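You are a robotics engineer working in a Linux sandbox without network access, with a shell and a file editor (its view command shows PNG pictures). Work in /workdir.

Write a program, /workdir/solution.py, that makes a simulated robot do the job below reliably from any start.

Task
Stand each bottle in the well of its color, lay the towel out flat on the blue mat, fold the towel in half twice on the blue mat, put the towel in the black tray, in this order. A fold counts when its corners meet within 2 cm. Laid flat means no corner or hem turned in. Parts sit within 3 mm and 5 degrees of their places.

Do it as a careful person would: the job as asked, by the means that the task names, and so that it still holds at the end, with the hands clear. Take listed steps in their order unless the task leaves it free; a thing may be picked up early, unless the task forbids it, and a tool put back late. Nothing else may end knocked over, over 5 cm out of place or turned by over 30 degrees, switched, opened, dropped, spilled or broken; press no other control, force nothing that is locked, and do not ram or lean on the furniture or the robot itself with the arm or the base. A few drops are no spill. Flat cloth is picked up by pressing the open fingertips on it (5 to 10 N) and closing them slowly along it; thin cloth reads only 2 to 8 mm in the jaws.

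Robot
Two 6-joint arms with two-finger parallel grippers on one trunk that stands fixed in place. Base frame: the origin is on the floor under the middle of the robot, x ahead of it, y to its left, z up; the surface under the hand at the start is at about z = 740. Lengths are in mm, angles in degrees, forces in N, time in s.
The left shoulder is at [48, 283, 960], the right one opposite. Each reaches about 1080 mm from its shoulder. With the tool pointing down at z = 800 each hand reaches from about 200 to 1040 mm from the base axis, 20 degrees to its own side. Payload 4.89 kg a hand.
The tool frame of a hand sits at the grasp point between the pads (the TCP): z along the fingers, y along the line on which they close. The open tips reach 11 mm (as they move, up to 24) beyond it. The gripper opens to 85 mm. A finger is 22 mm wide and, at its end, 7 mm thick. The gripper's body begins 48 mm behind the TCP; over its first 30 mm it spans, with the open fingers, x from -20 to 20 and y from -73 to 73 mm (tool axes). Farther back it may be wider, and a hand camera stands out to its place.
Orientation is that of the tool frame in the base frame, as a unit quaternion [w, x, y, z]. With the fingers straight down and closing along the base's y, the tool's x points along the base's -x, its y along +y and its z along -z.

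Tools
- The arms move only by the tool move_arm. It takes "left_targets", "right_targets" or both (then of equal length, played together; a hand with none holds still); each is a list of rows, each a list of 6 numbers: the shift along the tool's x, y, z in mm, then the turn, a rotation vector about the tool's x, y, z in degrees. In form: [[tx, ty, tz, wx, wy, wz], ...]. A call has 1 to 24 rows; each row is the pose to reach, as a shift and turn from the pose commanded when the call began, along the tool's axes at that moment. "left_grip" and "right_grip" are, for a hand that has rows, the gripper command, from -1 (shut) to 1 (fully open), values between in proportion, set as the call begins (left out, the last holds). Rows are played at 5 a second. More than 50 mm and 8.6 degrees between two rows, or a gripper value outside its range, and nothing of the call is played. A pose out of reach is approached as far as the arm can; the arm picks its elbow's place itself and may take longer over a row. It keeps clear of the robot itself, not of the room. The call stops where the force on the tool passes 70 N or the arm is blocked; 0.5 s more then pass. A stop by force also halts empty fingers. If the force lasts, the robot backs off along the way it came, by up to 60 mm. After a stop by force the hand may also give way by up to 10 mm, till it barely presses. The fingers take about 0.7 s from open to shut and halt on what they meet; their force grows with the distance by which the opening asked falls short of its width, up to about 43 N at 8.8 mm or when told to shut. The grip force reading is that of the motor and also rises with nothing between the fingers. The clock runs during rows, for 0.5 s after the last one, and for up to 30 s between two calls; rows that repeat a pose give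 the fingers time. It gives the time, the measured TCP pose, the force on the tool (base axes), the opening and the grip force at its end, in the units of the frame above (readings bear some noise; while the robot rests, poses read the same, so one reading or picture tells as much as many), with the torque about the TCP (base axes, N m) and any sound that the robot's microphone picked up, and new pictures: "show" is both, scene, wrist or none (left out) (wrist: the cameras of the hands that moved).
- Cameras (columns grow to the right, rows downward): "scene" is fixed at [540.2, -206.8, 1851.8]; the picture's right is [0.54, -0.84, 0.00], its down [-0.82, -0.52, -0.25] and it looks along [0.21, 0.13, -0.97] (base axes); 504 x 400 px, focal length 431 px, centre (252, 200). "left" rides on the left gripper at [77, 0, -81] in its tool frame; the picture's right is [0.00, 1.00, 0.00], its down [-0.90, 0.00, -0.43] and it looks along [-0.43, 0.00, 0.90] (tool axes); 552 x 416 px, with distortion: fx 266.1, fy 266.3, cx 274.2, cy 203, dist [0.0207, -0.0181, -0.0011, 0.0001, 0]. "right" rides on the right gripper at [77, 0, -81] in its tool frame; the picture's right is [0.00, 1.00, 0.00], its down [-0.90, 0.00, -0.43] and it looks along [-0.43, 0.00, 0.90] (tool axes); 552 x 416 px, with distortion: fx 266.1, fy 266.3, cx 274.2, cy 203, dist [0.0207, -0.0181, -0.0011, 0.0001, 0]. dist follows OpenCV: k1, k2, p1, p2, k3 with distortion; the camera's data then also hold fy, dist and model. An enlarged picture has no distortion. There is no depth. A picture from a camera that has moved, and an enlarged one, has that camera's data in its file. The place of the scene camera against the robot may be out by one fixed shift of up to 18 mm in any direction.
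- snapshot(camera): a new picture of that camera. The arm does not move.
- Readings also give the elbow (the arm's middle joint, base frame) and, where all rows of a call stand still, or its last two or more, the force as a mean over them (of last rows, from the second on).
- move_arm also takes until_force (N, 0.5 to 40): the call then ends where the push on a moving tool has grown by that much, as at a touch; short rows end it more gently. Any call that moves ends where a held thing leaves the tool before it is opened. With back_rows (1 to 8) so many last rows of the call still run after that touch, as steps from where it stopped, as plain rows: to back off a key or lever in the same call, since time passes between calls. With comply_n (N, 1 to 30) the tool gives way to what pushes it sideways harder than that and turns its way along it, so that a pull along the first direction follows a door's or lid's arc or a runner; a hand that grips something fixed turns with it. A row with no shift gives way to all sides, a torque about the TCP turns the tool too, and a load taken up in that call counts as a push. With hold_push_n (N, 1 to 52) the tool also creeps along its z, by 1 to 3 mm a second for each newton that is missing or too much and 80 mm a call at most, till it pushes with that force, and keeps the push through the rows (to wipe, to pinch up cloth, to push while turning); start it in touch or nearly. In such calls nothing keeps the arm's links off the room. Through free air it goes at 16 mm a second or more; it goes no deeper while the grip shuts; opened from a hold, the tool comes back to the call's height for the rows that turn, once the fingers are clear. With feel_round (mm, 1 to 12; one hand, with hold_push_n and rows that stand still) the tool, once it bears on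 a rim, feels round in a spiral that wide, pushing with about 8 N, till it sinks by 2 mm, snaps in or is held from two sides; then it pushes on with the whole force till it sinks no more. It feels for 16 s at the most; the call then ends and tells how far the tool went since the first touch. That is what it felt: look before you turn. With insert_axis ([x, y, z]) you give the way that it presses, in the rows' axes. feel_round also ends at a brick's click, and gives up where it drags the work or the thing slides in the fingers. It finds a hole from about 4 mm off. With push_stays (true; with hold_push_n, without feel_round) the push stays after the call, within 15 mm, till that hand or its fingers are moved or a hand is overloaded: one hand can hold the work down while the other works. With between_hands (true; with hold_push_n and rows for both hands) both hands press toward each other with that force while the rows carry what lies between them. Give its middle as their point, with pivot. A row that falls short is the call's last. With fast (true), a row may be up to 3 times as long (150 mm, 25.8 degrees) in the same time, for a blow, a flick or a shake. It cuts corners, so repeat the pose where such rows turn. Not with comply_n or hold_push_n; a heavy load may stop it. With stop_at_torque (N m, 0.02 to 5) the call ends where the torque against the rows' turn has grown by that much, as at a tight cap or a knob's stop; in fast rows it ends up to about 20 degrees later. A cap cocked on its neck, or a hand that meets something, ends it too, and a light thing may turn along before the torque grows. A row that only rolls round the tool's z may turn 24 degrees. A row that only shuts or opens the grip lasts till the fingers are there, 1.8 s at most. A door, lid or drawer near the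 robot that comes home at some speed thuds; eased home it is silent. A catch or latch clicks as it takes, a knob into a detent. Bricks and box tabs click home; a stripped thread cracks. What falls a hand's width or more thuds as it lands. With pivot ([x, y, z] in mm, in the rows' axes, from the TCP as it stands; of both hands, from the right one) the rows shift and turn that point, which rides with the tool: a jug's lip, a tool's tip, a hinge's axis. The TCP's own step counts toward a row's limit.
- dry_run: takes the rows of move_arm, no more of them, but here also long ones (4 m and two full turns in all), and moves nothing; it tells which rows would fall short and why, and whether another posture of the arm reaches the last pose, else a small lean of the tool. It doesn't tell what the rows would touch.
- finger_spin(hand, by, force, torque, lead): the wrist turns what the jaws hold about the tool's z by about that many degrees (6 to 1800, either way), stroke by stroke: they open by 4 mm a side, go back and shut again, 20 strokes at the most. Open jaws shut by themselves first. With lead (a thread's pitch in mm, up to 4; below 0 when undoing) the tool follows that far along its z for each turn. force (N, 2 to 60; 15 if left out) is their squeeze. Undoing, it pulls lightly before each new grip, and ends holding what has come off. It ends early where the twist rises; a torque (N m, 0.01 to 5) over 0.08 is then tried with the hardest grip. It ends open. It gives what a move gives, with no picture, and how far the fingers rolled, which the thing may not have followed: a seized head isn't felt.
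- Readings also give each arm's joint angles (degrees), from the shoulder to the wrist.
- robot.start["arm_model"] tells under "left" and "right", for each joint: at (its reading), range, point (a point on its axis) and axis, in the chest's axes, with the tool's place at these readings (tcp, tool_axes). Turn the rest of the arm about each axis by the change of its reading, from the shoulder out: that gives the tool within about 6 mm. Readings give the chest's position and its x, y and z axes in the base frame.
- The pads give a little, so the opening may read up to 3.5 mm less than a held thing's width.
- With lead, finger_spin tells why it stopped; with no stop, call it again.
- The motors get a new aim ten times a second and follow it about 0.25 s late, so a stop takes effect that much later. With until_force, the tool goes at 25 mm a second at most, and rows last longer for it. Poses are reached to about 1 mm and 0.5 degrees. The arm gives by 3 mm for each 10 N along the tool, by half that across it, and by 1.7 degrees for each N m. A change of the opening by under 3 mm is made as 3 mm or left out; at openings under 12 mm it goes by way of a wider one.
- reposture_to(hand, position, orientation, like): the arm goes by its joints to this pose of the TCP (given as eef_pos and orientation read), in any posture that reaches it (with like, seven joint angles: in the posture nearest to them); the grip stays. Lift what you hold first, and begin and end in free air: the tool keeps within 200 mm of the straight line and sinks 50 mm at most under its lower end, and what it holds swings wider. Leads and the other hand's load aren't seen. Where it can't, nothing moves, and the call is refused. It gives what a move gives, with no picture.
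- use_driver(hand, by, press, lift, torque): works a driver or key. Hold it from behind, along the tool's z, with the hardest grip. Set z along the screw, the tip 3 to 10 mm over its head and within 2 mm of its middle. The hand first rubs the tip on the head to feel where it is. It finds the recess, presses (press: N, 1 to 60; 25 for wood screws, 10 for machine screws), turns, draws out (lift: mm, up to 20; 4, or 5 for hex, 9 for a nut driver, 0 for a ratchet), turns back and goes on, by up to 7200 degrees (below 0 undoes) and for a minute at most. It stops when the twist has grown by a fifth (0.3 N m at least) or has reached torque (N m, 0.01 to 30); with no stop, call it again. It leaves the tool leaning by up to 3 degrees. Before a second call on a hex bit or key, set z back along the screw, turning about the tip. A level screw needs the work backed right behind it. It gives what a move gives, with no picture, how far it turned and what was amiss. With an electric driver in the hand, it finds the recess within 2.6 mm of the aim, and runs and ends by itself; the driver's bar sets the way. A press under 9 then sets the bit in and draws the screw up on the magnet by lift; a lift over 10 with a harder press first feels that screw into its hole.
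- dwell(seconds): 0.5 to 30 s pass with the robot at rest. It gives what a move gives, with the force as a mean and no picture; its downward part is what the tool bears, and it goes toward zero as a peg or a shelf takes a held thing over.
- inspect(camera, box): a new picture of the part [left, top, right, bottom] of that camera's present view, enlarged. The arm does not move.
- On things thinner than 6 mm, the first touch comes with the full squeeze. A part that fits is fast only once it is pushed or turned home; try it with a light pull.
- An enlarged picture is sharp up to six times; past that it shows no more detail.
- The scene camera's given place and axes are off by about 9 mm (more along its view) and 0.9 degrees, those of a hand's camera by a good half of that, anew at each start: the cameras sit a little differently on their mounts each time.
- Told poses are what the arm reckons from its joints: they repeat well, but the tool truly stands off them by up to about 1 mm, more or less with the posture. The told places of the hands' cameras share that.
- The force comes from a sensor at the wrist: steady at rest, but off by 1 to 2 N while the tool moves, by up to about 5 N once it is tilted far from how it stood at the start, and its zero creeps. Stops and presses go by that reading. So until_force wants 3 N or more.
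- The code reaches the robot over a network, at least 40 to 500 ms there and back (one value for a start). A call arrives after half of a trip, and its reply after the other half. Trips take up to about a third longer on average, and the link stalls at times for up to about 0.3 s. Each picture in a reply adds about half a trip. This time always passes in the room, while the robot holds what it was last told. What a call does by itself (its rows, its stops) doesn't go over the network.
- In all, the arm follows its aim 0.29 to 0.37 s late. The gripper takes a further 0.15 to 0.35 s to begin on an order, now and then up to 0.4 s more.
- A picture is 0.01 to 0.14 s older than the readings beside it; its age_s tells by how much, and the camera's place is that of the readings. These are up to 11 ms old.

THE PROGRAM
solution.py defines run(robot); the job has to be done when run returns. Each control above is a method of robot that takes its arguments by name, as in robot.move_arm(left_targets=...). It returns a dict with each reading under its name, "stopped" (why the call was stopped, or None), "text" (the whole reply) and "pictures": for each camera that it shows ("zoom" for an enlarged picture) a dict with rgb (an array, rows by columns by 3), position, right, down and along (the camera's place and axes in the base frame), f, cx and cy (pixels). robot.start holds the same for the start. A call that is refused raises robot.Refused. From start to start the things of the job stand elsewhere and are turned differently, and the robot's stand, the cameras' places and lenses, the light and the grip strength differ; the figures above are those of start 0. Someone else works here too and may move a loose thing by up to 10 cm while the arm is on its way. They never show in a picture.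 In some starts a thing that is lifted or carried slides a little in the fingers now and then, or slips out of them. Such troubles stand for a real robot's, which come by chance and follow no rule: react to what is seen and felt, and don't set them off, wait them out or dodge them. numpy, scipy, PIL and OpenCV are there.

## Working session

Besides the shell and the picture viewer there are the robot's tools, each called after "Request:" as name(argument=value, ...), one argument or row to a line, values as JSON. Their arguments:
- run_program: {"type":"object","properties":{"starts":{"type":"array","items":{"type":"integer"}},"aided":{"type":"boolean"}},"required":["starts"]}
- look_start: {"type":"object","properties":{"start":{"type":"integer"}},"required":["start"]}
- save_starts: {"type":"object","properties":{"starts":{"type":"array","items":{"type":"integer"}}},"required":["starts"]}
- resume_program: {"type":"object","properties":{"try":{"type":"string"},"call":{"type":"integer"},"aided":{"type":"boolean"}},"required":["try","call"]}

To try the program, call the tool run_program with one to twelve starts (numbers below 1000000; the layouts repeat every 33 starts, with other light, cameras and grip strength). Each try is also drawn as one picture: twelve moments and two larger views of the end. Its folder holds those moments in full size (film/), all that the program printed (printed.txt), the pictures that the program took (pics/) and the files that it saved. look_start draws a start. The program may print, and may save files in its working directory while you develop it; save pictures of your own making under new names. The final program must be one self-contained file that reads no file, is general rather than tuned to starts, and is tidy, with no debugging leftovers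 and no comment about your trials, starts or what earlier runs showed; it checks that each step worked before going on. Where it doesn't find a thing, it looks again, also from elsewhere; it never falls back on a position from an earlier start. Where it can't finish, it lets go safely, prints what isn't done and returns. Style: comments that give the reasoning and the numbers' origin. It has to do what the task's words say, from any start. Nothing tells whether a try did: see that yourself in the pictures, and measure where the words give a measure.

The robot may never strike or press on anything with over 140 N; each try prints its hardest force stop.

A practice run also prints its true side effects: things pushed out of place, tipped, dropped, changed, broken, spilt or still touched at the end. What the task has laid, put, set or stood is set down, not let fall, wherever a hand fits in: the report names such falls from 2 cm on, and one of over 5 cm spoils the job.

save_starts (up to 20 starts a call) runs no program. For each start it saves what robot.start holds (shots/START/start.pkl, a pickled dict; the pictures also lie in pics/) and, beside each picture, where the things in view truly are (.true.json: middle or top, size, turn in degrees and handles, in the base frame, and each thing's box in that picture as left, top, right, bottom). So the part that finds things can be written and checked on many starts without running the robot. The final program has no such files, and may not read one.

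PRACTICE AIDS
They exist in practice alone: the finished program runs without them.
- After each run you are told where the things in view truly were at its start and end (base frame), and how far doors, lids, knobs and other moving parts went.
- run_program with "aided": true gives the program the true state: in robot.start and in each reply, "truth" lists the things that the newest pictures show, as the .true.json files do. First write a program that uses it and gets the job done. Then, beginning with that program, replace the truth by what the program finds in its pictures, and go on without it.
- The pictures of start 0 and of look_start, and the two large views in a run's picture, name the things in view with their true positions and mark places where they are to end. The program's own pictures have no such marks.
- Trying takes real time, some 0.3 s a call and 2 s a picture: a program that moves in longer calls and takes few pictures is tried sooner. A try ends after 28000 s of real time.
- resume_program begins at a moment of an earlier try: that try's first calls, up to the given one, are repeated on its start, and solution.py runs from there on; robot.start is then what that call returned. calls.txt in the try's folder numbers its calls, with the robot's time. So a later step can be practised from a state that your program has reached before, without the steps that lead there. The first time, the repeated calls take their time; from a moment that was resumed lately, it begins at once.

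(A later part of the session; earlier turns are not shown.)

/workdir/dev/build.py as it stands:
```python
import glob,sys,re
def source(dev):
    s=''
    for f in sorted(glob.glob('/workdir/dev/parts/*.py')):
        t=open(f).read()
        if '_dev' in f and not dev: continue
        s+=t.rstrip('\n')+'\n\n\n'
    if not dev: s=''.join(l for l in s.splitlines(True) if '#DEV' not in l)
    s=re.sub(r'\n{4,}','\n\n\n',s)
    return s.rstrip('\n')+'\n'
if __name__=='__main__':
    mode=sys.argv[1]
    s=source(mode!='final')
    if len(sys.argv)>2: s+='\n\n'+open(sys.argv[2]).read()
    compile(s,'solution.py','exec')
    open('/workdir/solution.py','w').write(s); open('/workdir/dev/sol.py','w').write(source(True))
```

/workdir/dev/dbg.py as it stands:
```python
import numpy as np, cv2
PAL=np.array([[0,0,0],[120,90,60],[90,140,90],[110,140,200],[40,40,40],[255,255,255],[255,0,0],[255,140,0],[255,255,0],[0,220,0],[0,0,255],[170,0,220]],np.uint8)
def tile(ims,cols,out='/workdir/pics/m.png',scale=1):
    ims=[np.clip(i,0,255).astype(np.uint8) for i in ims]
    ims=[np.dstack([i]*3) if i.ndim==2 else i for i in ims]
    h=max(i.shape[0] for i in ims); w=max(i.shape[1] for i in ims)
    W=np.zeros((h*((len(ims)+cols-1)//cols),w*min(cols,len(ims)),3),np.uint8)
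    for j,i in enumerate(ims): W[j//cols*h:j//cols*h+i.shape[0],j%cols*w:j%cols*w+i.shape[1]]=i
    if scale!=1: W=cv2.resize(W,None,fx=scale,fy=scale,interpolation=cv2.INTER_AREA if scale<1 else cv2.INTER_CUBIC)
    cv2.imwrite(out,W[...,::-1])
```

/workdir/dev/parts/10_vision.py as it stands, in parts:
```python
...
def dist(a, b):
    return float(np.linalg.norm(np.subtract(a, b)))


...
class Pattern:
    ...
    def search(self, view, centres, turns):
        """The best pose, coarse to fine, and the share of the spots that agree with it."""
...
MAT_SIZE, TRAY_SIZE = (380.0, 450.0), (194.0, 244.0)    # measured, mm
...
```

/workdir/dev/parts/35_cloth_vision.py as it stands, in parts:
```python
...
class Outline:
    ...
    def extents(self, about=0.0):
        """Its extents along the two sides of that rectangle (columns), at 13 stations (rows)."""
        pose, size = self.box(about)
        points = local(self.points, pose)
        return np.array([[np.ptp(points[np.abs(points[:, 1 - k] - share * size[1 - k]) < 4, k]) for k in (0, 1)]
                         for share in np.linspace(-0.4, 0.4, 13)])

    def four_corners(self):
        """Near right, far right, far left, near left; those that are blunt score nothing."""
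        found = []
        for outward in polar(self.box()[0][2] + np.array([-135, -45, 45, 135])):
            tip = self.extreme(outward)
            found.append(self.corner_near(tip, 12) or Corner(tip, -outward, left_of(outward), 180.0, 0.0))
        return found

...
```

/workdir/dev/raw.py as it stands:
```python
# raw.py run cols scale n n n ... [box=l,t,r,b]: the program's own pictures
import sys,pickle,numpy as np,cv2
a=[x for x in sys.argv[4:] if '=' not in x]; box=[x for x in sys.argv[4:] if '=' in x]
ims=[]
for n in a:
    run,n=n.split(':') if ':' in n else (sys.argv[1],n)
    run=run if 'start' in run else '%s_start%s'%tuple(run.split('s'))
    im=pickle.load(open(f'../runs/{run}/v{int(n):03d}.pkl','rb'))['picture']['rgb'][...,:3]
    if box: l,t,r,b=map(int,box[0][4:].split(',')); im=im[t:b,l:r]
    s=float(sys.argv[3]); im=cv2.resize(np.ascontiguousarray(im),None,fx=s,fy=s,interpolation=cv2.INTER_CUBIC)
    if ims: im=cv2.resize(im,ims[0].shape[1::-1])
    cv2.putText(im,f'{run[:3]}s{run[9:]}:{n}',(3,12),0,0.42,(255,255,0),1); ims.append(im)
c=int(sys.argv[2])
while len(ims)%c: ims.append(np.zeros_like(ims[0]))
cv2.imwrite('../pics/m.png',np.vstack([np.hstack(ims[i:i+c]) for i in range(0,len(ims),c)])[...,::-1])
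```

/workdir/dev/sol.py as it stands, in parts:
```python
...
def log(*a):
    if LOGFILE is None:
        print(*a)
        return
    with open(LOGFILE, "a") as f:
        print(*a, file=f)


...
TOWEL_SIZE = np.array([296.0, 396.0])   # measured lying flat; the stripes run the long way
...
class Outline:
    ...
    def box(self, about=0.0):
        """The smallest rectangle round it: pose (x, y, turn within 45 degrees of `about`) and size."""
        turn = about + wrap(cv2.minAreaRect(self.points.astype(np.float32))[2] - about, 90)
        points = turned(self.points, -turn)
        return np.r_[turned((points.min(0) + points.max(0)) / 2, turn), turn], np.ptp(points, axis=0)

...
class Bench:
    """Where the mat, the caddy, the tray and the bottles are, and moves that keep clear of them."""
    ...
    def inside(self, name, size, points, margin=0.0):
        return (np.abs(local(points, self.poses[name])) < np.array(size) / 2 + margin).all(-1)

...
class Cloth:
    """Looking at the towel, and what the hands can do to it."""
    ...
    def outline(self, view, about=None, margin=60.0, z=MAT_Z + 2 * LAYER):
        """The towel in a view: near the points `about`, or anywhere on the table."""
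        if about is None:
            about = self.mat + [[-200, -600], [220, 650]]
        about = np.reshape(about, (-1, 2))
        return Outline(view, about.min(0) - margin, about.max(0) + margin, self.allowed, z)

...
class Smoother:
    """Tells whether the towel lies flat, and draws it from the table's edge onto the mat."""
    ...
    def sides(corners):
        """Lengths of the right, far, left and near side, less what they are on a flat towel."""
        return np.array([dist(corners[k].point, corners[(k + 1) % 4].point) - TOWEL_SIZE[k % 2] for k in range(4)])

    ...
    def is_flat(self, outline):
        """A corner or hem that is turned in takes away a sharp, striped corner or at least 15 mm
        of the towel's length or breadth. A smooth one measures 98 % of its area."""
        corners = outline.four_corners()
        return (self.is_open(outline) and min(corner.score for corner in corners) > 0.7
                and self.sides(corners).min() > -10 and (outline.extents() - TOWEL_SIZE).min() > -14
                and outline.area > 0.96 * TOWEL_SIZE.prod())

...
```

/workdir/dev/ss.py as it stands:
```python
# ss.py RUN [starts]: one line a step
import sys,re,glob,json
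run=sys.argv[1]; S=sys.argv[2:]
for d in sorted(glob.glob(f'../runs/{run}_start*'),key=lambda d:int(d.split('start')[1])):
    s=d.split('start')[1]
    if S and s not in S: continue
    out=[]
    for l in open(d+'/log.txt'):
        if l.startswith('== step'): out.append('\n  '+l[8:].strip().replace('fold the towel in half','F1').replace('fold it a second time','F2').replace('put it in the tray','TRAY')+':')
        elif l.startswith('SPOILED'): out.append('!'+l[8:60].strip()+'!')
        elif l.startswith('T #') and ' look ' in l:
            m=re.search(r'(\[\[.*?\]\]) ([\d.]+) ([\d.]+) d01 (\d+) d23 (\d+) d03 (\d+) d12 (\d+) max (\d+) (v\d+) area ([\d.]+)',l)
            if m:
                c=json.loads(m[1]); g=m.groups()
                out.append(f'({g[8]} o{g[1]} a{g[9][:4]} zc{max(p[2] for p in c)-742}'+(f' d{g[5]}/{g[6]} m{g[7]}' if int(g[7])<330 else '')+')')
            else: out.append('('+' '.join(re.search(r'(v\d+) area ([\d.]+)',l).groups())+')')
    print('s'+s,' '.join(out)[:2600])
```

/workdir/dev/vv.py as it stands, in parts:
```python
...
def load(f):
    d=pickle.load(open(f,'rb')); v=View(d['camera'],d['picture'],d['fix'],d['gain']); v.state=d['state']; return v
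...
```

View /workdir/pics/m.png

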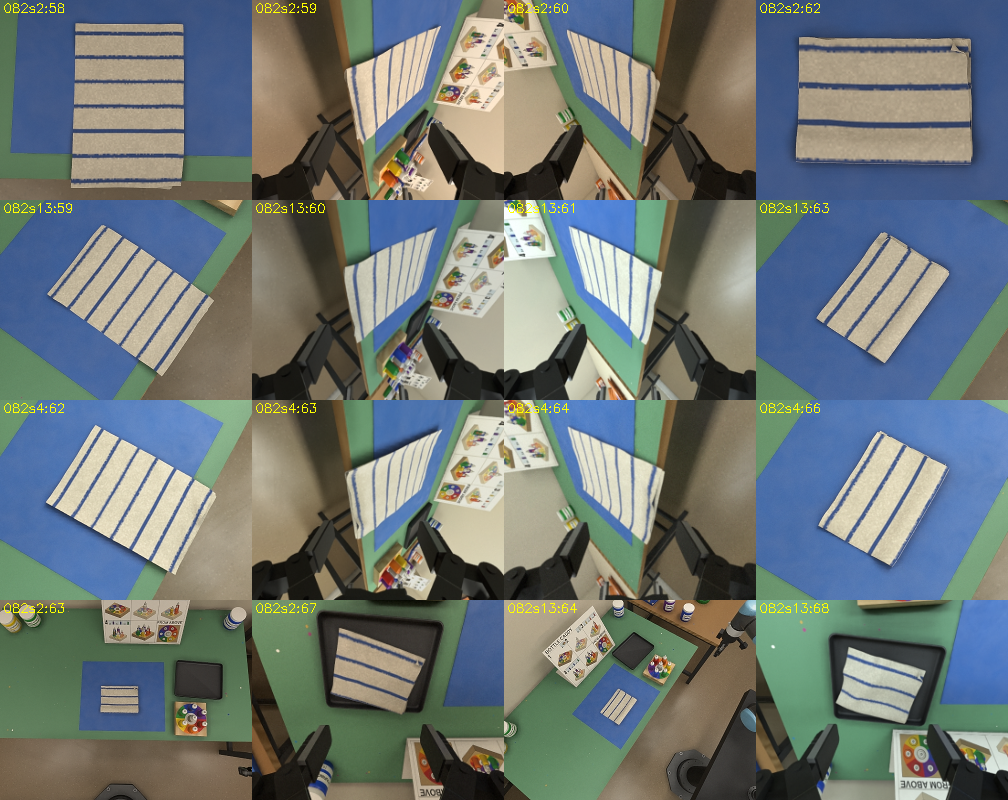

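```bash
cd /workdir/dev; python3 ss.py 082 0 6 15 1 18 | cut -c1-170; for s in 8 16 18; do grep -E "^(span|expected|choices|== step)" ../runs/082_start$s/log.txt | sed 's/np.float64//g; s/array//g; s/stopped in row.*//' | cut -c1-110 | tr '\n' ';' | cut -c1-1500; echo; done
```

```text
s0 (v38 o0.27 a0.26 zc12 d139/83 m256) 
  open #77: (v41 o0.37 a0.35 zc59) (v44 o0.51 a0.49 zc17) (v47 o0.4 a0.45 zc30) (v50 o0.75 a0.67 zc1) 
  draw #138: (v54 o1.0 a1.00 zc15) 
  lay #147: (v58 o0.79 a0.71 zc1) 
  draw #163: (v62 o1.0 a1.00 zc8) 
  lay #171: (v66 o0.79 a0.72 zc1) 
  draw #187: (v70 o1.0 a1.00 zc8) 
  open #195: (v73 o0.41 a0.39 zc30) (v76 o0.47 a0.51 zc25) (v79 o0.75 a0.66 zc24) 
  draw #238: (v83 o0.99 a0.98 zc24) 
  lay #247: (v87 o0.78 a0.71 zc24) 
  draw #263: (v91 o1.0 a1.00 zc24) 
  lay #272: (v95 o0.79 a0.72 zc24) 
  draw #288: (v99 o1.0 a1.01 zc24) 
  open #297:
s1 (v36 o0.27 a0.26 zc14 d135/75 m244) 
  open #71: (v39 o0.5 a0.59 zc50) !the towel slipped from the fingers! (v42 o0.33 a0.31 zc35) 
  open #100: !stopped in row 24 (left hand): the held thing left t! (v45 o0.2 a0.20 zc47 d37/84 m163) 
  open #116: (v48 o0.42 a0.40 zc1) (v51 o0.34 a0.32 zc7) (v54 o0.45 a0.53 zc7) !the fingers closed on nothing! (v57 o0.43 a0.43 zc9) 
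  open #176: (v60 o0.48 a0.55 zc10) (v63 o0.34 a0.33 zc24) (v66 o0.52 a0.51 zc3) (v69 o0.76 a0.68 zc20) 
  draw #235: (v73 o1.0 a0.99 zc12) 
  F1 #244: (v77 o0.5 a0.45 zc7 d14/8 m299) 
  F2 #263: (v81 o0.26 a0.25 zc8 d9/6 m12) 
  TRAY #277: (v86 o0.26 a0.26 zc9 d9/4 m9)
s6 (v36 o0.28 a0.27 zc20 d144/111 m260) 
  open #70: (v39 o0.34 a0.31 zc59) (v43 o0.41 a0.38 zc3) (v46 o0.27 a0.23 zc26 d289/279 m289) (v49 o0.37 a0.34 zc22) (v52 o0.48 a0.44 zc13) (v55 o0.73 a0.64 zc1) 
  draw #161: (v59 o1.0 a0.99 zc1) 
  F1 #170: (v63 o0.52 a0.45 zc9 d7/10 m299) 
  F2 #189: !the towel has been moved! (v67 o0.52 a0.45 zc9 d7/10 m299) 
  F2 #194: !the towel has been moved! (v71 o0.52 a0.45 zc9 d7/10 m299) 
  F2 #198: !the towel has been moved! (v75 o0.52 a0.45 zc9 d7/10 m299) 
  open #202: (v78 o0.33 a0.31 zc28 d211/60 m255) (v81 o0.38 a0.35 zc18) (v84 o0.43 a0.39 zc14) (v87 o0.72 a0.63 zc1) 
  draw #261: (v91 o0.99 a0.98 zc6) 
  F1 #270: (v95 o0.51 a0.45 zc8 d9/12 m304) 
  F2 #289: !the towel has been moved! (v99 o0.51 a0.45 zc8 d9/12 m304) 
  F2 #294: !the towel has been moved! (v103 o0.51 a0.45 zc8 d9/12 m304) 
  F2 #299: !the towel has been moved! (v107 o0.51 a0.45 zc8 d9/12 m304) 
  open #304:
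s15 (v53 o0.27 a0.26 zc39 d158/104 m277) 
  open #112: (v56 o0.45 a0.44 zc3) (v59 o0.51 a0.38 zc1) (v62 o0.77 a0.68 zc1) 
  draw #155: (v66 o0.83 a0.74 zc1) 
  draw #163: (v70 o1.0 a1.00 zc4) 
  F1 #171: (v74 o0.52 a0.47 zc2 d5/6 m299) 
  F2 #190: !the towel has been moved! (v78 o0.52 a0.47 zc2 d5/6 m299) 
  F2 #195: !the towel has been moved! (v82 o0.52 a0.47 zc2 d5/6 m299) 
  F2 #199: !the towel has been moved! (v85 o0.52 a0.47 zc2 d5/6 m299) 
  open #203: (v88 o0.3 a0.29 zc25 d89/109 m225) (v91 o0.42 a0.41 zc11) (v94 o0.51 a0.39 zc16) !stopped in row 3 (right hand): the held thing left t! (v97 o0.56 a0.52 zc15
  open #260: (v100 o0.31 a0.29 zc19) (v103 o0.42 a0.38 zc18) (v107 o0.48 a0.40 zc12) (v111 o0.84 a0.74 zc1) 
  draw #318: (v115 o0.99 a0.98 zc18) 
  lay #326: (v119 o0.78 a0.69 zc1) 
  draw #342: (v123 o0.96 a0.93 zc10) 
  lay #351:
s18 (v40 o0.28 a0.27 zc21 d121/98 m233) 
  open #95: (v43 o0.38 a0.37 zc28) !the fingers closed on nothing! (v47 o0.42 a0.40 zc20) 
  open #124: (v50 o0.41 a0.40 zc4) (v53 o0.5 a0.43 zc10) !the towel was not found! !the towel was not found! !the towel was not found! !the towel was not found! !the towe
== step open #152;== step open #177;span 436.13192380724416 ;expected 368.0;choices [((1.09), 'right', ([849.9,  35.2])), ((1.81), 'left', ([854. , 223.4]))];span 365.340956994884 ;expected 368.0;== step draw #220;== step fold the towel in half #228;== step open #247;span 463.0671785885631 ;expected 368.0;choices [((0.96), 'right', ([821.2,  56.6]))];span 370.8411892785942 ;expected 368.0;== step open #320;span 439.5385902286393 ;expected 368.0;choices [((1.07), 'right', ([826.4,  18.3])), ((1.92), 'left', ([855., 216.])), ((0.08), 'right', ([657.8, -58;span 353.2084527031331 ;expected 368.0;== step draw #363;== step draw #372;== step lay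 #381;span 370.17334077874165 ;expected 368.0;== step draw #397;== step fold the towel in half #405;== step open #424;span 442.49025100249384 ;expected 368.0;choices [((1.95), 'right', ([849.7,  39.5])), ((1.11), 'left', ([821.1, 227. ]))];span 357.74286856894975 ;expected 368.0;== step draw #482;

== step open #86;span 450.4660436556971 ;expected 368.0;choices [((1.62), 'left', ([909.1,  66.7]))];span 367.5802569449947 ;expected 368.0;== step draw #160;== step lay #168;span 334.0841893944065 ;expected 325.0;== step draw #184;== step fold the towel in half #193;== step draw #216;== step lay #220;span 363.78586895099914 ;expected 368.0;== step draw #236;== step fold the towel in half #244;== step open #263;span 456.3219395511266 ;expected 342.0;choices [((0.88), 'right', ([ 857.3, -115.8])), ((1.72), 'left', ([915.4,  19. ]))];span 337.3436587586839 ;expected 342.0;== step draw #306;== step draw #314;== step lay #323;

== step open #95;== step open #124;span 426.3699867600795 ;expected 368.0;choices [((1.73), 'right', ([844.1,  52.2])), ((1.4), 'left', ([807.3, 308.4]))];span 394.5687167210555 ;expected 368.0;
```

```bash
cd /workdir/dev; python3 raw.py x 4 0.5 082s8:129 082s8:132 082s8:138 082s8:141 082s8:145 082s8:149 082s16:96 082s16:99 082s16:103 082s16:107 082s16:59 082s16:63 082s16:71 082s16:77 082s11:54 082s7:76
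```

```text
(no output)
```

View /workdir/pics/m.png

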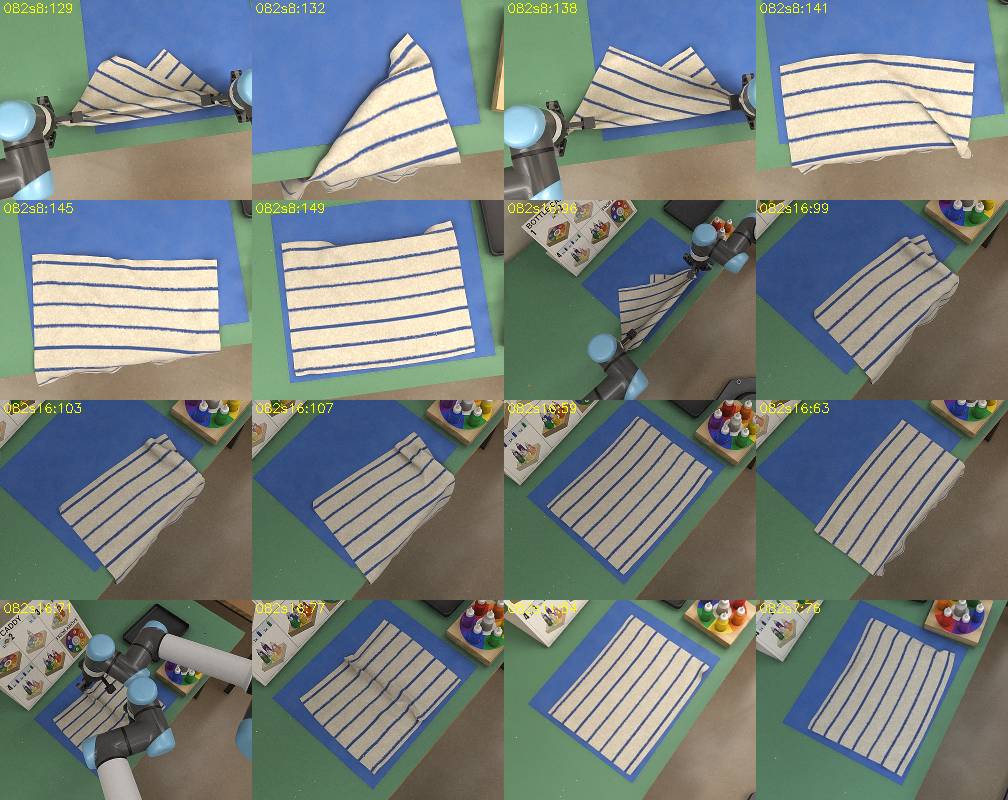

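```bash
cd /workdir/dev; cat > fl.py <<'E'
# flatness measures of all nearly open towels in runs
import sys,re
from vv import *
class B: pass
ims=[]
for d in sorted(sum([glob.glob(f'../runs/{r}_start*') for r in sys.argv[1:]],[])):
    bp=pickle.load(open(d+'/bench.pkl','rb')); bench=Bench(None); bench.poses=bp['poses']; bench.near_edge=bp['near_edge']
    cloth=Cloth(bench); sm=Smoother(cloth)
    for l in open(d+'/log.txt'):
        m=l.startswith('T #') and re.search(r' look (\[\[.*?\]\]) ([\d.]+) .* v(\d+) area ([\d.]+)',l)
        if m and float(m[2])>0.93:
            v=load(f'{d}/v{int(m[3]):03d}.pkl'); o=cloth.outline(v); c=np.array(json.loads(m[1]),float)
            fc=o.four_corners(); order=[np.argmin(np.linalg.norm(c[:,:2]-k.point,axis=1)) for k in fc]; c=c[order]
            ts=[round(dist(c[k,:2],c[(k+1)%4,:2])-TOWEL_SIZE[k%2]) for k in range(4)]
            print(d[8:11]+'s'+d[17:],m[3],'FLAT' if sm.is_flat(o) else '----',m[2],'z',(c[:,2]-743).astype(int).tolist(),'true',ts,'seen',sm.sides(fc).round().astype(int).tolist(),'sc',[round(k.score,1) for k in fc],'ext',(o.extents()-TOWEL_SIZE).min(0).round().astype(int).tolist(),'a%.3f'%(o.area/TOWEL_SIZE.prod()),'turn %.0f'%o.box()[0][2], bench.inside("mat", MAT_SIZE, o.points).all())
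E
python3 fl.py 082 | sed 's/, /,/g'; grep -A12 "SPOILED stopped in row 4" ../runs/082_start16/log.txt | cut -c1-330
```

```text
082s0 54 ---- 1.0 z [0,0,0,14] true [2,-15,-32,-8] seen [3,4,-26,-7] sc [1.0,1.0,0.1,1.0] ext [2,-4] a1.000 turn -1 False
082s0 62 ---- 1.0 z [0,0,0,7] true [1,-21,-21,-9] seen [1,-30,7,-7] sc [1.0,1.0,0.5,1.0] ext [3,-2] a1.004 turn -1 True
082s0 70 ---- 1.0 z [0,0,0,7] true [1,-22,-21,-11] seen [2,-31,7,-8] sc [1.0,1.0,0.5,1.0] ext [3,-2] a1.005 turn -1 True
082s0 83 ---- 0.99 z [0,23,7,0] true [-15,-22,-2,-1] seen [-15,-4,0,0] sc [1.0,0.1,0.9,1.0] ext [-3,-6] a0.987 turn 4 True
082s0 91 ---- 1.0 z [0,23,3,2] true [-14,-16,0,-2] seen [-15,1,3,-2] sc [1.0,0.1,1.0,1.0] ext [2,0] a1.008 turn 3 True
082s0 99 ---- 1.0 z [0,23,3,2] true [-14,-15,0,-5] seen [-12,0,4,-4] sc [1.0,0.2,1.0,1.0] ext [3,0] a1.010 turn 3 True
082s1 73 FLAT 1.0 z [9,5,11,0] true [-2,-10,-5,-8] seen [1,-9,1,-3] sc [1.0,1.0,1.0,1.0] ext [1,-8] a0.991 turn -0 True
082s11 54 ---- 1.0 z [7,0,1,0] true [0,0,0,-9] seen [4,-3,2,-3] sc [0.4,1.0,1.0,1.0] ext [0,-3] a1.002 turn -1 True
082s11 62 FLAT 1.0 z [0,0,0,0] true [-3,-2,1,-4] seen [-2,-2,3,-3] sc [1.0,0.9,1.0,1.0] ext [2,-1] a1.010 turn 0 True
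082s11 79 FLAT 1.0 z [1,0,1,0] true [0,0,1,-5] seen [4,-1,3,-5] sc [1.0,1.0,1.0,1.0] ext [1,-2] a1.005 turn 0 True
082s13 55 FLAT 1.0 z [0,0,6,2] true [-1,-6,-1,-4] seen [0,-6,3,-4] sc [1.0,1.0,1.0,1.0] ext [2,-5] a1.000 turn 1 True
082s15 70 FLAT 1.0 z [0,0,0,3] true [1,0,1,-4] seen [1,-2,2,-6] sc [1.0,1.0,1.0,1.0] ext [0,-2] a1.000 turn -1 True
082s15 115 ---- 0.99 z [17,0,0,0] true [-14,-2,0,-19] seen [-17,-2,1,-14] sc [0.2,1.0,1.0,1.0] ext [-1,-11] a0.980 turn -0 True
082s15 123 ---- 0.96 z [0,0,0,9] true [-3,-17,-3,-6] seen [-1,-19,-2,-2] sc [1.0,1.0,0.8,1.0] ext [-23,-5] a0.940 turn -1 True
082s16 59 ---- 0.98 z [0,0,0,0] true [0,-7,-1,-6] seen [2,-10,2,-6] sc [1.0,1.0,1.0,1.0] ext [0,-7] a0.987 turn 0 True
082s16 67 FLAT 1.0 z [1,2,0,0] true [1,-5,1,-3] seen [2,-3,2,-5] sc [1.0,1.0,1.0,1.0] ext [1,-1] a1.004 turn -1 True
082s16 85 FLAT 1.0 z [2,0,0,0] true [1,-3,0,-5] seen [2,-2,3,-6] sc [1.0,1.0,1.0,1.0] ext [0,-1] a1.004 turn 0 True
082s2 54 FLAT 1.0 z [4,0,1,5] true [-1,1,1,-5] seen [1,1,1,-5] sc [1.0,1.0,1.0,1.0] ext [0,-2] a1.006 turn 0 True
082s4 58 FLAT 1.0 z [0,0,3,0] true [3,2,1,-6] seen [3,3,5,-6] sc [1.0,1.0,1.0,1.0] ext [2,0] a1.011 turn -0 True
082s6 59 FLAT 1.0 z [0,0,0,0] true [2,-2,-3,-6] seen [1,-6,0,-7] sc [1.0,1.0,1.0,1.0] ext [2,-6] a0.996 turn 0 True
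082s6 91 FLAT 0.99 z [0,0,0,5] true [0,-3,-2,-9] seen [0,-7,0,-8] sc [1.0,1.0,1.0,1.0] ext [1,-9] a0.988 turn 0 True
082s7 56 FLAT 0.99 z [1,0,0,0] true [0,-4,-1,-6] seen [1,-5,1,-4] sc [1.0,1.0,1.0,1.0] ext [1,-7] a0.998 turn 1 True
082s7 76 ---- 0.98 z [11,0,0,0] true [-11,-8,-1,-7] seen [-8,-9,1,-2] sc [1.0,1.0,0.9,1.0] ext [-2,-19] a0.974 turn 1 True
082s7 84 FLAT 0.99 z [11,0,0,0] true [-4,-2,-3,-8] seen [-1,-3,0,-5] sc [1.0,1.0,1.0,1.0] ext [1,-5] a0.998 turn 0 True
082s8 113 FLAT 1.0 z [0,7,0,0] true [0,-2,-2,-4] seen [3,-3,0,-3] sc [1.0,1.0,1.0,1.0] ext [0,-5] a0.998 turn 1 True
082s8 149 ---- 0.97 z [0,12,5,4] true [-3,-18,-1,-5] seen [0,-15,3,-3] sc [1.0,1.0,1.0,1.0] ext [-19,-8] a0.954 turn -0 True
082s8 157 FLAT 1.0 z [0,13,3,3] true [-3,-3,0,-4] seen [2,-1,2,-6] sc [1.0,1.0,1.0,1.0] ext [2,-1] a1.006 turn 1 True
SPOILED stopped in row 4 (left hand): the held thing left the tool; the commanded pose is now the measured one
  [#203 617.8s/1324] L[ 696.1 -106.6  787.3] e[ 0.4 -0.2 -0.2] F[-0.3  0.5 -0.1] w0.3 R[ 955.  -110.2  785.8] e[-0.1 -0.1  0.2] F[-0.7  0.6 -0.2] w2.7  
  [#204 619.9s/1329] L[ 695.9 -106.5  787.7] e[-0.2  0.1  0.4] F[0.  0.3 0.1] w45.1 R[ 955.  -110.4  785.8] e[ 0.  -0.2  0. ] F[-1.1  0.2  0. ] w45.6 {'left_grip': 0.06, 'right_grip': 0.06} 
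  [#205 621.9s/1330] L[ 695.9 -106.6  857.7] e[ 0.3 -0.2  0. ] F[0.3 0.4 0.1] w45.1 R[ 937.6 -116.4  853.6] e[-0.4 -0.1  0.1] F[-1.2  0.3 -1. ] w45.6  
  [#206 623.2s/1332] L[ 695.8 -106.1  879.3] e[ 225.8 -626.1 -120.7] F[0.4 0.6 0.8] w45.1 R[ 937.6 -116.5  871.7] e[ 467.6  403.5 -128.3] F[-1.3  0.4 -0.5] w45.6  
  view 70 scene
  view 71 scene
  [#209 626.2s/1336] R[ 937.3 -116.5  900.3] e[467.3 403.5 -99.7] F[-0.7  0.5 -0.4] w45.6  
  [#210 628.4s/1338] L[ 696.4 -105.5  908.9] e[ -11.1  -21.4 -151.1] F[ 0.4  0.6 -0.1] w85.3 {'left_grip': 1.0} 
  view 72 left
  [#211 630.3s/1341] R[ 937.5 -116.3  942.4] e[467.5 403.7 -57.6] F[-1.3  0.8 -0.4] w45.6  
  [#212 633.2s/1344] L[ 747.2  -31.9 1060.1] e[0.2 0.1 0.1] F[0.  0.4 0.8] w85.3 {'left_grip': 1.0} 
  view 73 left
```

```bash
cd /workdir/dev; ls ../runs/082_start16 | grep -v pkl; python3 - <<'E'
import pickle
for n in (70,72,73,74):
    d=pickle.load(open(f'../runs/082_start16/v{n:03d}.pkl','rb'))['state']
    print(n,d['stopped'],d['clock'],d['left_joint angles'],d['right_joint angles'],d['left_elbow'],d['right_elbow'])
E
grep -A24 "SPOILED stopped in row 4" ../runs/082_start16/log.txt | tail -12 | cut -c1-260; python3 raw.py x 4 0.5 082s0:54 082s0:62 082s0:83 082s0:91 082s15:115 082s15:123 082s8:149 082s7:76
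```

```text
calls.txt
film
film.png
log.txt
pics
printed.txt
solution.py
70 None 623.2 [30.3, 52.0, 0.0, 52.9, 105.1, 90.0, 30.0] [10.2, 62.1, 0.0, 39.6, 116.4, 87.7, 11.1] [346.2, 245.0, 1222.2] [428.1, -347.0, 1159.0]
72 None 628.4 [30.2, 50.8, 0.0, 50.6, 101.7, 90.0, 29.9] [10.2, 60.9, 0.0, 37.5, 113.2, 87.7, 11.1] [341.0, 248.1, 1227.9] [424.2, -348.1, 1167.0]
73 None 633.2 [24.0, 50.1, 0.0, 29.6, 79.7, 90.1, 24.1] [10.2, 59.9, 0.0, 33.3, 107.9, 87.7, 11.1] [354.9, 281.1, 1231.8] [420.9, -347.9, 1173.1]
74 None 641.8 [1.5, 50.9, 0.0, 28.3, 79.1, 90.0, 1.6] [-32.4, -9.0, 0.0, 119.9, 111.3, 89.8, -32.6] [390.1, 403.9, 1227.9] [8.0, -379.0, 1380.0]
  [#213 638.2s/1348] R[ 470.8 -521.5  998.3] e[ 0.8 -1.5 -1.7] F[-0.2  0.1 -0.5] w45.6  
  [#214 641.8s/1352] L[ 870.9  265.2 1059.1] e[ 0.3  0.5 -0.9] F[ 0.2 -0.1  0.4] w85.3 {'left_grip': 1.0} 
  view 74 left
  [#215 646.1s/1357] L[ 470.9  521.2 1000.7] e[0.9 1.2 0.7] F[ 0.5 -0.1  0.4] w85.3  
  [#216 650.9s/1363] R[ 875.2 -496.3 1059.3] e[ 0.4 -0.2 -0.7] F[-0.6 -0.6 -0.2] w85.3 {'right_grip': 1.0} 
  view 75 right
T #216 look [[993, 61, 745], [697, 80, 743], [686, -273, 745], [983, -279, 745]] 0.9 775.0 d01 297 d23 297 d03 340 d12 353 max 459 v71 area 1.101 open 0.41 [ 858. -209.    0.] [443. 695.] [86.4 22.1] [443.  629.9] [(1020, -344, 0.0), (973, -303, 0.2), (1021, -
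== step draw #216
wipe {'left': array([ -4.7, 134.5]), 'right': array([ 10.3, 130.3])}
  [#217 657.3s/1372] L[945.7  38.4 852.7] e[-14.1   1.2  16.3] F[0.6 1.4 0.1] w0.0 R[ 943.3 -510.   844. ] e[-1.5  0.2  7.6] F[-1.  -0.2  0.1] w0.0 {'left_grip': -1.0, 'right_grip': -1.0} 
SPOILED the hand did not get to the towel
  [#218 662.8s/1379] L[ 472.8  522.3 1001. ] e[2.8 2.3 1. ] F[ 0.1 -0.2  0.9] w0.0 R[ 470.6 -518.9 1000.6] e[0.6 1.1 0.6] F[-0.5 -0.9 -0.6] w0.0  
```

View /workdir/pics/m.png

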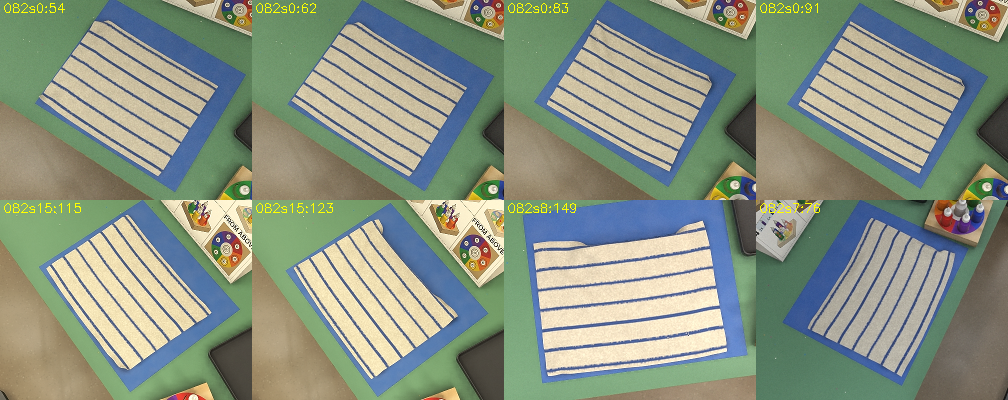

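```bash
cd /workdir/dev; cat parts/50_bottles.py
```

```text
# ---------------------------------------------------------------- step 1: the bottles

class BottleSorter:
    """Stands each bottle in its well. The right hand fills the caddy; a bottle that it cannot
    take there in one go (too far off, or lying) is first moved to a free spot of the mat."""

    GRIP_HEIGHT = 72.0      # the pads then hold the body's top 18 mm, and the nozzle clears the palm
    GRIP_HEIGHT_LYING = 52.0
    APPROACH_WIDTH = 52.0   # 9 mm of room on either side of the bottle
    RELEASE_WIDTH = 44.0    # enough to let go between the bottles in the caddy
    ROOM = 4.0              # least gap between the hand and anything else

    def __init__(self, bench):
        self.bench, self.body = bench, bench.body

    def run(self):
        """Takes the bottles in the order of the instruction card. Returns the colors left over."""
        tries = dict.fromkeys(COLOR_NAMES, 0)
        while True:
            if not self.bench.astray():
                self.bench.check_wells()
            waiting = [color for color in self.bench.astray() if tries[color] < 12]
            if not waiting:
                return self.bench.astray()
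            color = min(waiting, key=lambda c: tries[c] // 4)       # a hard one waits for more room
            tries[color] += 1
            log("== bottle", COLOR_NAMES[color], tries[color])  #DEV
            if color not in self.bench.bottles or not self.advance(self.bench.bottles[color]):
                self.bench.recount_bottles()

    # ---- planning

    def room(self, hand, pose, width, color):
        """Gap round the hand at this pose; negative if it does not fit or cannot get there."""
        arm = self.body.arms[hand]
        if not (arm.reaches(pose) and arm.reaches(self.hover(pose))):
            return -1.0
        points = pose.point + hand_points(width) @ pose.axes.T
        if points[:, 2].min() < self.bench.surface_z(pose.point) + 1:
            return -1.0
        return self.bench.clearance(points, skip=color)

    @staticmethod
    def hover(pose):
        """80 mm back, where the fingertips are above the nozzles and the camera sees the bottle."""
        return pose.shifted(35 * UP - 45 * pose.axes[:, 2])

    def grasp_pose(self, bottle, yaw, tilt):
        """The fingers always close level and across the bottle; the hand leans about that line."""
        if bottle.upright:
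            return Pose(bottle.point(self.GRIP_HEIGHT), tool_axes(yaw, tilt))
        axes = tool_axes(heading(bottle.axis) + yaw, tilt, heading(-bottle.axis))
        return Pose(bottle.point(self.GRIP_HEIGHT_LYING) - 14 * axes[:, 2], axes)

    def grasps(self, bottle, tilts, ideal=0):
        """The ways to take a bottle, best first: hand, yaw and tilt."""
        found = []
        for hand in HANDS:
            for yaw, tilt in grid(np.arange(0, 360, 10 if bottle.upright else 180), tilts):
                pose = self.grasp_pose(bottle, yaw, tilt)
                room = self.room(hand, pose, self.APPROACH_WIDTH, bottle.color)
                if room > self.ROOM:
                    roll = abs(self.body.arms[hand].posture(pose)[3])
                    cost = abs(tilt - ideal) + 20 * (hand == "left") + 3 * max(0, 14 - room) + 0.04 * roll
                    found.append((cost, hand, yaw, tilt))
        return [way[1:] for way in sorted(found)]

    def placing_pose(self, hand, grasp, bottle, goal):
        """The best pose in which the hand puts the bottle, as held in `grasp`, like `goal`; or None."""
        if goal.upright:
            erect = rotation(turn_between(bottle.axis, UP))
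            matrices = [rotation(UP * turn) @ erect for turn in range(-180, 180, 5)]
        else:
            matrices = [rotation(UP * (heading(goal.axis) - heading(bottle.axis)))]
        best, best_cost = None, np.inf
        for matrix in matrices:
            pose = Pose(goal.foot + matrix @ (grasp.point - bottle.foot), matrix @ grasp.axes)
            room = self.room(hand, pose, self.RELEASE_WIDTH, bottle.color)
            if room > 1:
                rolls = [self.body.arms[hand].coordinates(p)[6] for p in (grasp, pose)]
                cost = 6 * max(0, 12 - room) + 0.05 * abs(rolls[1] - rolls[0])
                if cost < best_cost:
                    best, best_cost = pose, cost
        return best

    def free_spots(self, bottle, lying=False):
        """Places for a bottle on the mat, nearest first, from which the right hand can take it:
        standing, or lying with its nozzle toward that shoulder."""
        arm, goals = self.body.arms["right"], []
        for spot in at_height(placed(grid(around(140, 35), around(175, 35)), self.bench.poses["mat"]), MAT_Z):
            goal = Bottle(bottle.color, spot, UP)
            if lying:
                axis = at_height(unit((arm.base - spot)[:2]), 0.0)
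                goal = Bottle(bottle.color, spot + BOTTLE_RADIUS * UP - axis * BOTTLE_HEIGHT / 2, axis)
            if (self.bench.clearance(goal.point(np.array([[10], [55], [100]])), bottle.color) > 50
                    and self.bench.inside("mat", MAT_SIZE, goal.point(np.array([[0], [BOTTLE_HEIGHT]])), -15).all()
                    and arm.reaches(Pose(spot + UP * 150, tool_axes(0)), spare=40)):
                goals.append(goal)
        return sorted(goals, key=lambda goal: dist(goal.foot, bottle.foot))

    def plan(self, bottle):
        """Hand, yaw, tilt and where to take the bottle; None if there is no way."""
        if bottle.upright:
            ways = self.grasps(bottle, (0, 15, -15, 25, -25, 35, -35, 45, -45))
            direct = [way for way in ways[:12] if way[0] == "right" and abs(way[2]) <= 15]
            options = [(direct, [self.bench.at_home(bottle.color)]), (ways[:6], self.free_spots(bottle)[:25])]
        else:
            # With the tips leaned toward its bottom a quarter turn stands it up. If the nozzle
            # points away, the arm cannot lean so: the bottle is first laid down the other way round.
            options = [(self.grasps(bottle, (30, 38, 45, 52, 60), 45)[:6], self.free_spots(bottle)[:25]),
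                       (self.grasps(bottle, (0, -15, -30, -45, 15)), self.free_spots(bottle, lying=True))]
        for ways, goals in options:
            for (hand, yaw, tilt), goal in itertools.product(ways, goals):
                if self.placing_pose(hand, self.grasp_pose(bottle, yaw, tilt), bottle, goal):
                    return hand, yaw, tilt, goal
        return None

    # ---- doing

    def advance(self, bottle):
        """One pick and place. False if afterwards it is not known where the bottle is."""
        plan = self.plan(bottle)
        log("plan", plan and (*plan[:3], "well" if self.bench.in_well(plan[3]) else "stand" if plan[3].upright else "turn"))  #DEV
        if plan is None:
            return False
        hand, yaw, tilt, goal = plan
        self.bench.park([other for other in HANDS if other != hand])
        if bottle.upright:
            self.bench.travel({hand: self.hover(self.grasp_pose(bottle, yaw, tilt))}, height=900.0,
                              widths={hand: self.APPROACH_WIDTH}, rest=2, show="wrist")
            view = self.body.view(hand)
        else:       # from the leaning hand it would be seen end on
            view = self.bench.look_from({hand: (bottle.point(50)[0] + 20, bottle.point(50)[1], 900, 0)})[hand]
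        seen = self.look_again(view, bottle)
        if seen is None:
            return False
        grasp = self.grasp_pose(seen, yaw, tilt)
        if dist(seen.foot, bottle.foot) > 10 or self.room(hand, grasp, self.APPROACH_WIDTH, seen.color) < 1:
            return True     # things have moved: plan anew
        held = self.take(hand, seen, grasp)
        return held is not None and self.place(hand, held, goal)

    def look_again(self, view, bottle):
        """Measures the bottle from near by, and notes where its neighbours are now."""
        bench = self.bench
        places = bench.free_places(bottle.foot, 200)
        for color, other in list(bench.bottles.items()):
            if color != bottle.color and other.upright and not bench.in_well(other):
                found, score = find_bottle(view, color, places)
                if score > 0.8:
                    bench.bottles[color] = found
        for reach, least in ((12, 0.45), (130, 0.7)) if bottle.upright else ((130, 0.5),):
            found, score = find_bottle(view, bottle.color, bench.free_places(bottle.foot, reach), not bottle.upright)
            log("seen", found, score, truth(self.body, COLOR_NAMES[bottle.color] + " sq"))  #DEV
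            if score > least:
                bench.bottles[bottle.color] = found
                return found
        return None

    def holds(self, hand):
        """The pads give, so the 34 mm body reads 30 to 34 mm and the cap 19 to 22."""
        return 17 < self.body.width(hand) < 38

    def by_cap(self, hand):
        return self.body.width(hand) < 28

    def take(self, hand, bottle, grasp):
        """Grips the bottle. Returns it in the tool's frame, or None with the hand clear again."""
        body, guard = self.body, {}
        if not bottle.upright:      # the tips come within 6 mm of the mat
            self.bench.travel({hand: self.hover(grasp)}, height=900.0, widths={hand: self.APPROACH_WIDTH})
            guard = {"until_force": 10.0}
        if not body.move({hand: [self.hover(grasp), grasp]}, step=20, rest=1, **guard):
            body.settle(hand, grasp, within=1.0)
        if dist(body.pose(hand).point, grasp.point) < 6:
            body.stay([hand], widths={hand: 20.0})
        if self.by_cap(hand) or not self.holds(hand):
            self.let_go(hand, self.APPROACH_WIDTH)
            return None
        point, axes = body.pose(hand)
        centred = np.array([1.0, 0.0, 1.0])     # the closing fingers centre it between them
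        return Bottle(bottle.color, (bottle.foot - point) @ axes * centred, unit(bottle.axis @ axes * centred))

    def let_go(self, hand, width, **options):
        self.body.stay([hand], widths={hand: width})
        self.body.move({hand: self.hover(self.body.pose(hand))}, step=25, **options)

    def carried(self, hand, held):
        """Where the held bottle is. If the opening has shrunk, it has slid down to its shoulder."""
        point, axes = self.body.pose(hand)
        slide = 22.0 * self.by_cap(hand)
        return Bottle(held.color, point + axes @ held.point(-slide), axes @ held.axis)

    def place(self, hand, held, goal):
        """Carries the bottle to the goal and sets it down there."""
        body, bench = self.body, self.bench
        bench.bottles.pop(held.color, None)
        to_well = bench.in_well(goal)
        depth = CADDY_Z - WELL_FLOOR_Z if to_well else 0.0
        for _ in range(4):
            pose = self.placing_pose(hand, body.pose(hand), self.carried(hand, held), goal)
            if pose is None:
                break
            far = dist(body.pose(hand).point[:2], pose.point[:2]) > 12 or not self.carried(hand, held).upright
            bench.travel({hand: pose.shifted(UP * (depth + 36))}, height=Bench.TRAVEL_Z if far else 0.0,
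                         rest=2, show="wrist" if to_well else None)
            if to_well and self.holds(hand):
                if not bench.check_caddy(body.view(hand)):
                    break
                goal = bench.at_home(held.color)
            near = dist(self.carried(hand, held).foot[:2], goal.foot[:2]) < 12
            if self.holds(hand) and near and self.lower(hand, held, goal, depth):
                return self.release(hand, goal)
            if not self.holds(hand):
                return False
        if to_well:
            return self.put_back(hand, held)
        body.move({hand: body.pose(hand).raised_to(MAT_Z)}, step=10, until_force=5.0)
        self.let_go(hand, self.APPROACH_WIDTH)
        return False

    def put_back(self, hand, held):
        """The well was not to be had: stands the bottle on the mat, and finds the caddy anew."""
        bottle = self.carried(hand, held)
        goals = [goal for goal in self.free_spots(bottle) if self.placing_pose(hand, self.body.pose(hand), bottle, goal)]
        if not goals:
            raise GiveUp("there is no room to put a bottle down")
        done = self.place(hand, held, goals[0])
        self.bench.refind_caddy()
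        return done

    def lower(self, hand, held, goal, depth):
        """Lowers the bottle by feel, as it may have slid by up to 15 mm, into a well of this depth
        or onto the mat. False, and lifted again, if it sticks."""
        body = self.body
        bottle, grasp = self.carried(hand, held), body.pose(hand)
        true = rotation(turn_between(bottle.axis, goal.axis))
        final = Pose(goal.foot + true @ (grasp.point - bottle.foot), true @ grasp.axes)
        entry = final.shifted(UP * (depth + 20))
        body.move({hand: entry}, step=8, rest=1)
        body.settle(hand, entry)
        body.move({hand: final.shifted(-5 * UP)}, step=4, until_force=5.0)

        def height():
            return self.carried(hand, held).foot[2] - goal.foot[2]

        if depth and height() > 20 and self.holds(hand):
            # It sits on the rim: feel round for the well, then go on down.
            before = height()
            body.stay([hand], hold_push_n=10.0, feel_round=4.0, insert_axis=[float(c) for c in -held.axis])
            if before - height() > 3:
                body.move({hand: body.pose(hand).shifted(-(height() + 5) * UP)}, step=4, until_force=6.0)
        log("lowered to", self.carried(hand, held).foot, truth(self.body, COLOR_NAMES[held.color] + " sq"))  #DEV
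        if height() < 21 and self.holds(hand):
            return True
        body.move({hand: body.pose(hand).raised_to(entry.point[2] + 16)}, step=15)
        return False

    def release(self, hand, goal):
        """Lets go, and looks whether the bottle stands where it should."""
        self.let_go(hand, self.RELEASE_WIDTH, rest=2, show="wrist" if goal.upright else None)
        if goal.upright and not stands_there(self.body.view(hand), goal):
            return False
        self.bench.bottles[goal.color] = goal
        return True
```

```bash
cd /workdir/dev; sed '/== bottles done/q' ../runs/082_start8/log.txt | grep -vE '^  (\[#|view)' | grep -vE '^(caddy|calibrate|find|near edge)' | sed 's/np.float64//g; s/array//g; s/, /,/g; s/  */ /g' | cut -c1-125 | sed -n '8,75p'
```

```text
== bottle white 1
plan ('right',np.int64(60),np.int64(0),'well')
seen Bottle(color=5,foot=([777.4, 50.3,742. ]),axis=([0.,0.,1.])) 0.9999999999999999 ([777.0,51.0,798.0],-9.0,0)
lowered to [ 691. -313.5 749.2] ([690.0,-313.0,804.0],-6.0,0)
stands white 1.0
== bottle yellow 1
plan ('right',np.int64(20),np.int64(0),'well')
seen Bottle(color=8,foot=([810.6,-14.5,742. ]),axis=([0.,0.,1.])) 0.8666666666666666 ([810.0,-14.0,798.0],105.0,0)
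lowered to [813.6 -34.6 737.3] ([785.0,43.0,759.0],23.0,90)
stands yellow 0.0
stands white 1.0
stands yellow 0.0
stands orange 0.0
stands red 0.0
stands purple 0.0
stands blue 0.04
stands green 0.0
bottle yellow Bottle(color=8,foot=([807.1, -7.7,759. ]),axis=([-0.4, 0.9, 0. ])) 0.9999999999999999
bottle orange Bottle(color=7,foot=([740.8,-10.6,742. ]),axis=([0.,0.,1.])) 0.9133333333333333
bottle red Bottle(color=6,foot=([745.1,-78.8,742. ]),axis=([0.,0.,1.])) 0.8486666666666667
bottle purple Bottle(color=11,foot=([ 859.1,-101. , 742. ]),axis=([0.,0.,1.])) 0.964
bottle blue Bottle(color=10,foot=([937.9, -5.6,742. ]),axis=([0.,0.,1.])) 0.9999999999999999
bottle green Bottle(color=9,foot=([705. ,158.9,742. ]),axis=([0.,0.,1.])) 0.9599999999999999
== bottle yellow 2
plan ('right',np.int64(0),np.int64(38),'stand')
seen Bottle(color=8,foot=([807.8, -8.3,759. ]),axis=([-0.4, 0.9, 0. ])) 0.9999999999999999 ([785.0,43.0,759.0],23.0,90)
lowered to [814.3 0.6 743.8] ([814.0,2.0,798.0],-77.0,0)
stands yellow 1.0
== bottle yellow 3
plan ('right',np.int64(20),np.int64(0),'well')
seen Bottle(color=8,foot=([814. , 1.5,742. ]),axis=([0.,0.,1.])) 0.9333333333333332 ([814.0,2.0,798.0],-77.0,0)
lowered to [ 744.6 -301.1 750.7] ([744.0,-301.0,804.0],-78.0,0)
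stands yellow 1.0
== bottle orange 1
plan ('right',np.int64(40),np.int64(0),'well')
seen Bottle(color=7,foot=([740.9,-11.8,742. ]),axis=([0.,0.,1.])) 0.7626666666666666 ([740.0,-11.0,798.0],-87.0,0)
lowered to [745.1 0.4 736.6] ([745.0,-33.0,800.0],-92.0,19)
stands orange 0.0
stands white 1.0
stands yellow 1.0
stands orange 0.0
stands red 0.0
stands purple 0.0
stands blue 0.08
stands green 0.0
bottle orange Bottle(color=7,foot=([749.5,-53.5,742. ]),axis=([0.,0.,1.])) 0.7460933333333335
bottle red Bottle(color=6,foot=([744.9,-78.3,742. ]),axis=([0.,0.,1.])) 0.7456
bottle purple Bottle(color=11,foot=([ 859.4,-100.8, 742. ]),axis=([0.,0.,1.])) 0.964
bottle blue Bottle(color=10,foot=([938. , -5.6,742. ]),axis=([0.,0.,1.])) 0.9999999999999999
bottle green Bottle(color=9,foot=([705. ,158.9,742. ]),axis=([0.,0.,1.])) 0.9533333333333331
== bottle orange 2
plan ('right',np.int64(80),np.int64(0),'well')
seen Bottle(color=7,foot=([749.5,-45.5,742. ]),axis=([0.,0.,1.])) 0.060799999999999986 ([746.0,-41.0,799.0],-93.0,27)
seen Bottle(color=7,foot=([744.9,-18.8,742. ]),axis=([0.,0.,1.])) 0.13046153846153846 ([746.0,-41.0,799.0],-93.0,27)
stands white 1.0
stands yellow 1.0
stands orange 0.0
stands red 0.0
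stands purple 0.0
stands blue 0.04
stands green 0.0
bottle orange Bottle(color=7,foot=([749.3,-52.3,742. ]),axis=([0.,0.,1.])) 0.7357333333333335
bottle red Bottle(color=6,foot=([745. ,-78.5,742. ]),axis=([0.,0.,1.])) 0.7799999999999999
bottle purple Bottle(color=11,foot=([ 859.2,-101.1, 742. ]),axis=([0.,0.,1.])) 0.964
bottle blue Bottle(color=10,foot=([938. , -5.6,742. ]),axis=([0.,0.,1.])) 0.9999999999999999
bottle green Bottle(color=9,foot=([705. ,158.9,742. ]),axis=([0.,0.,1.])) 0.9599999999999999
== bottle orange 3
plan ('right',np.int64(80),np.int64(0),'well')
```

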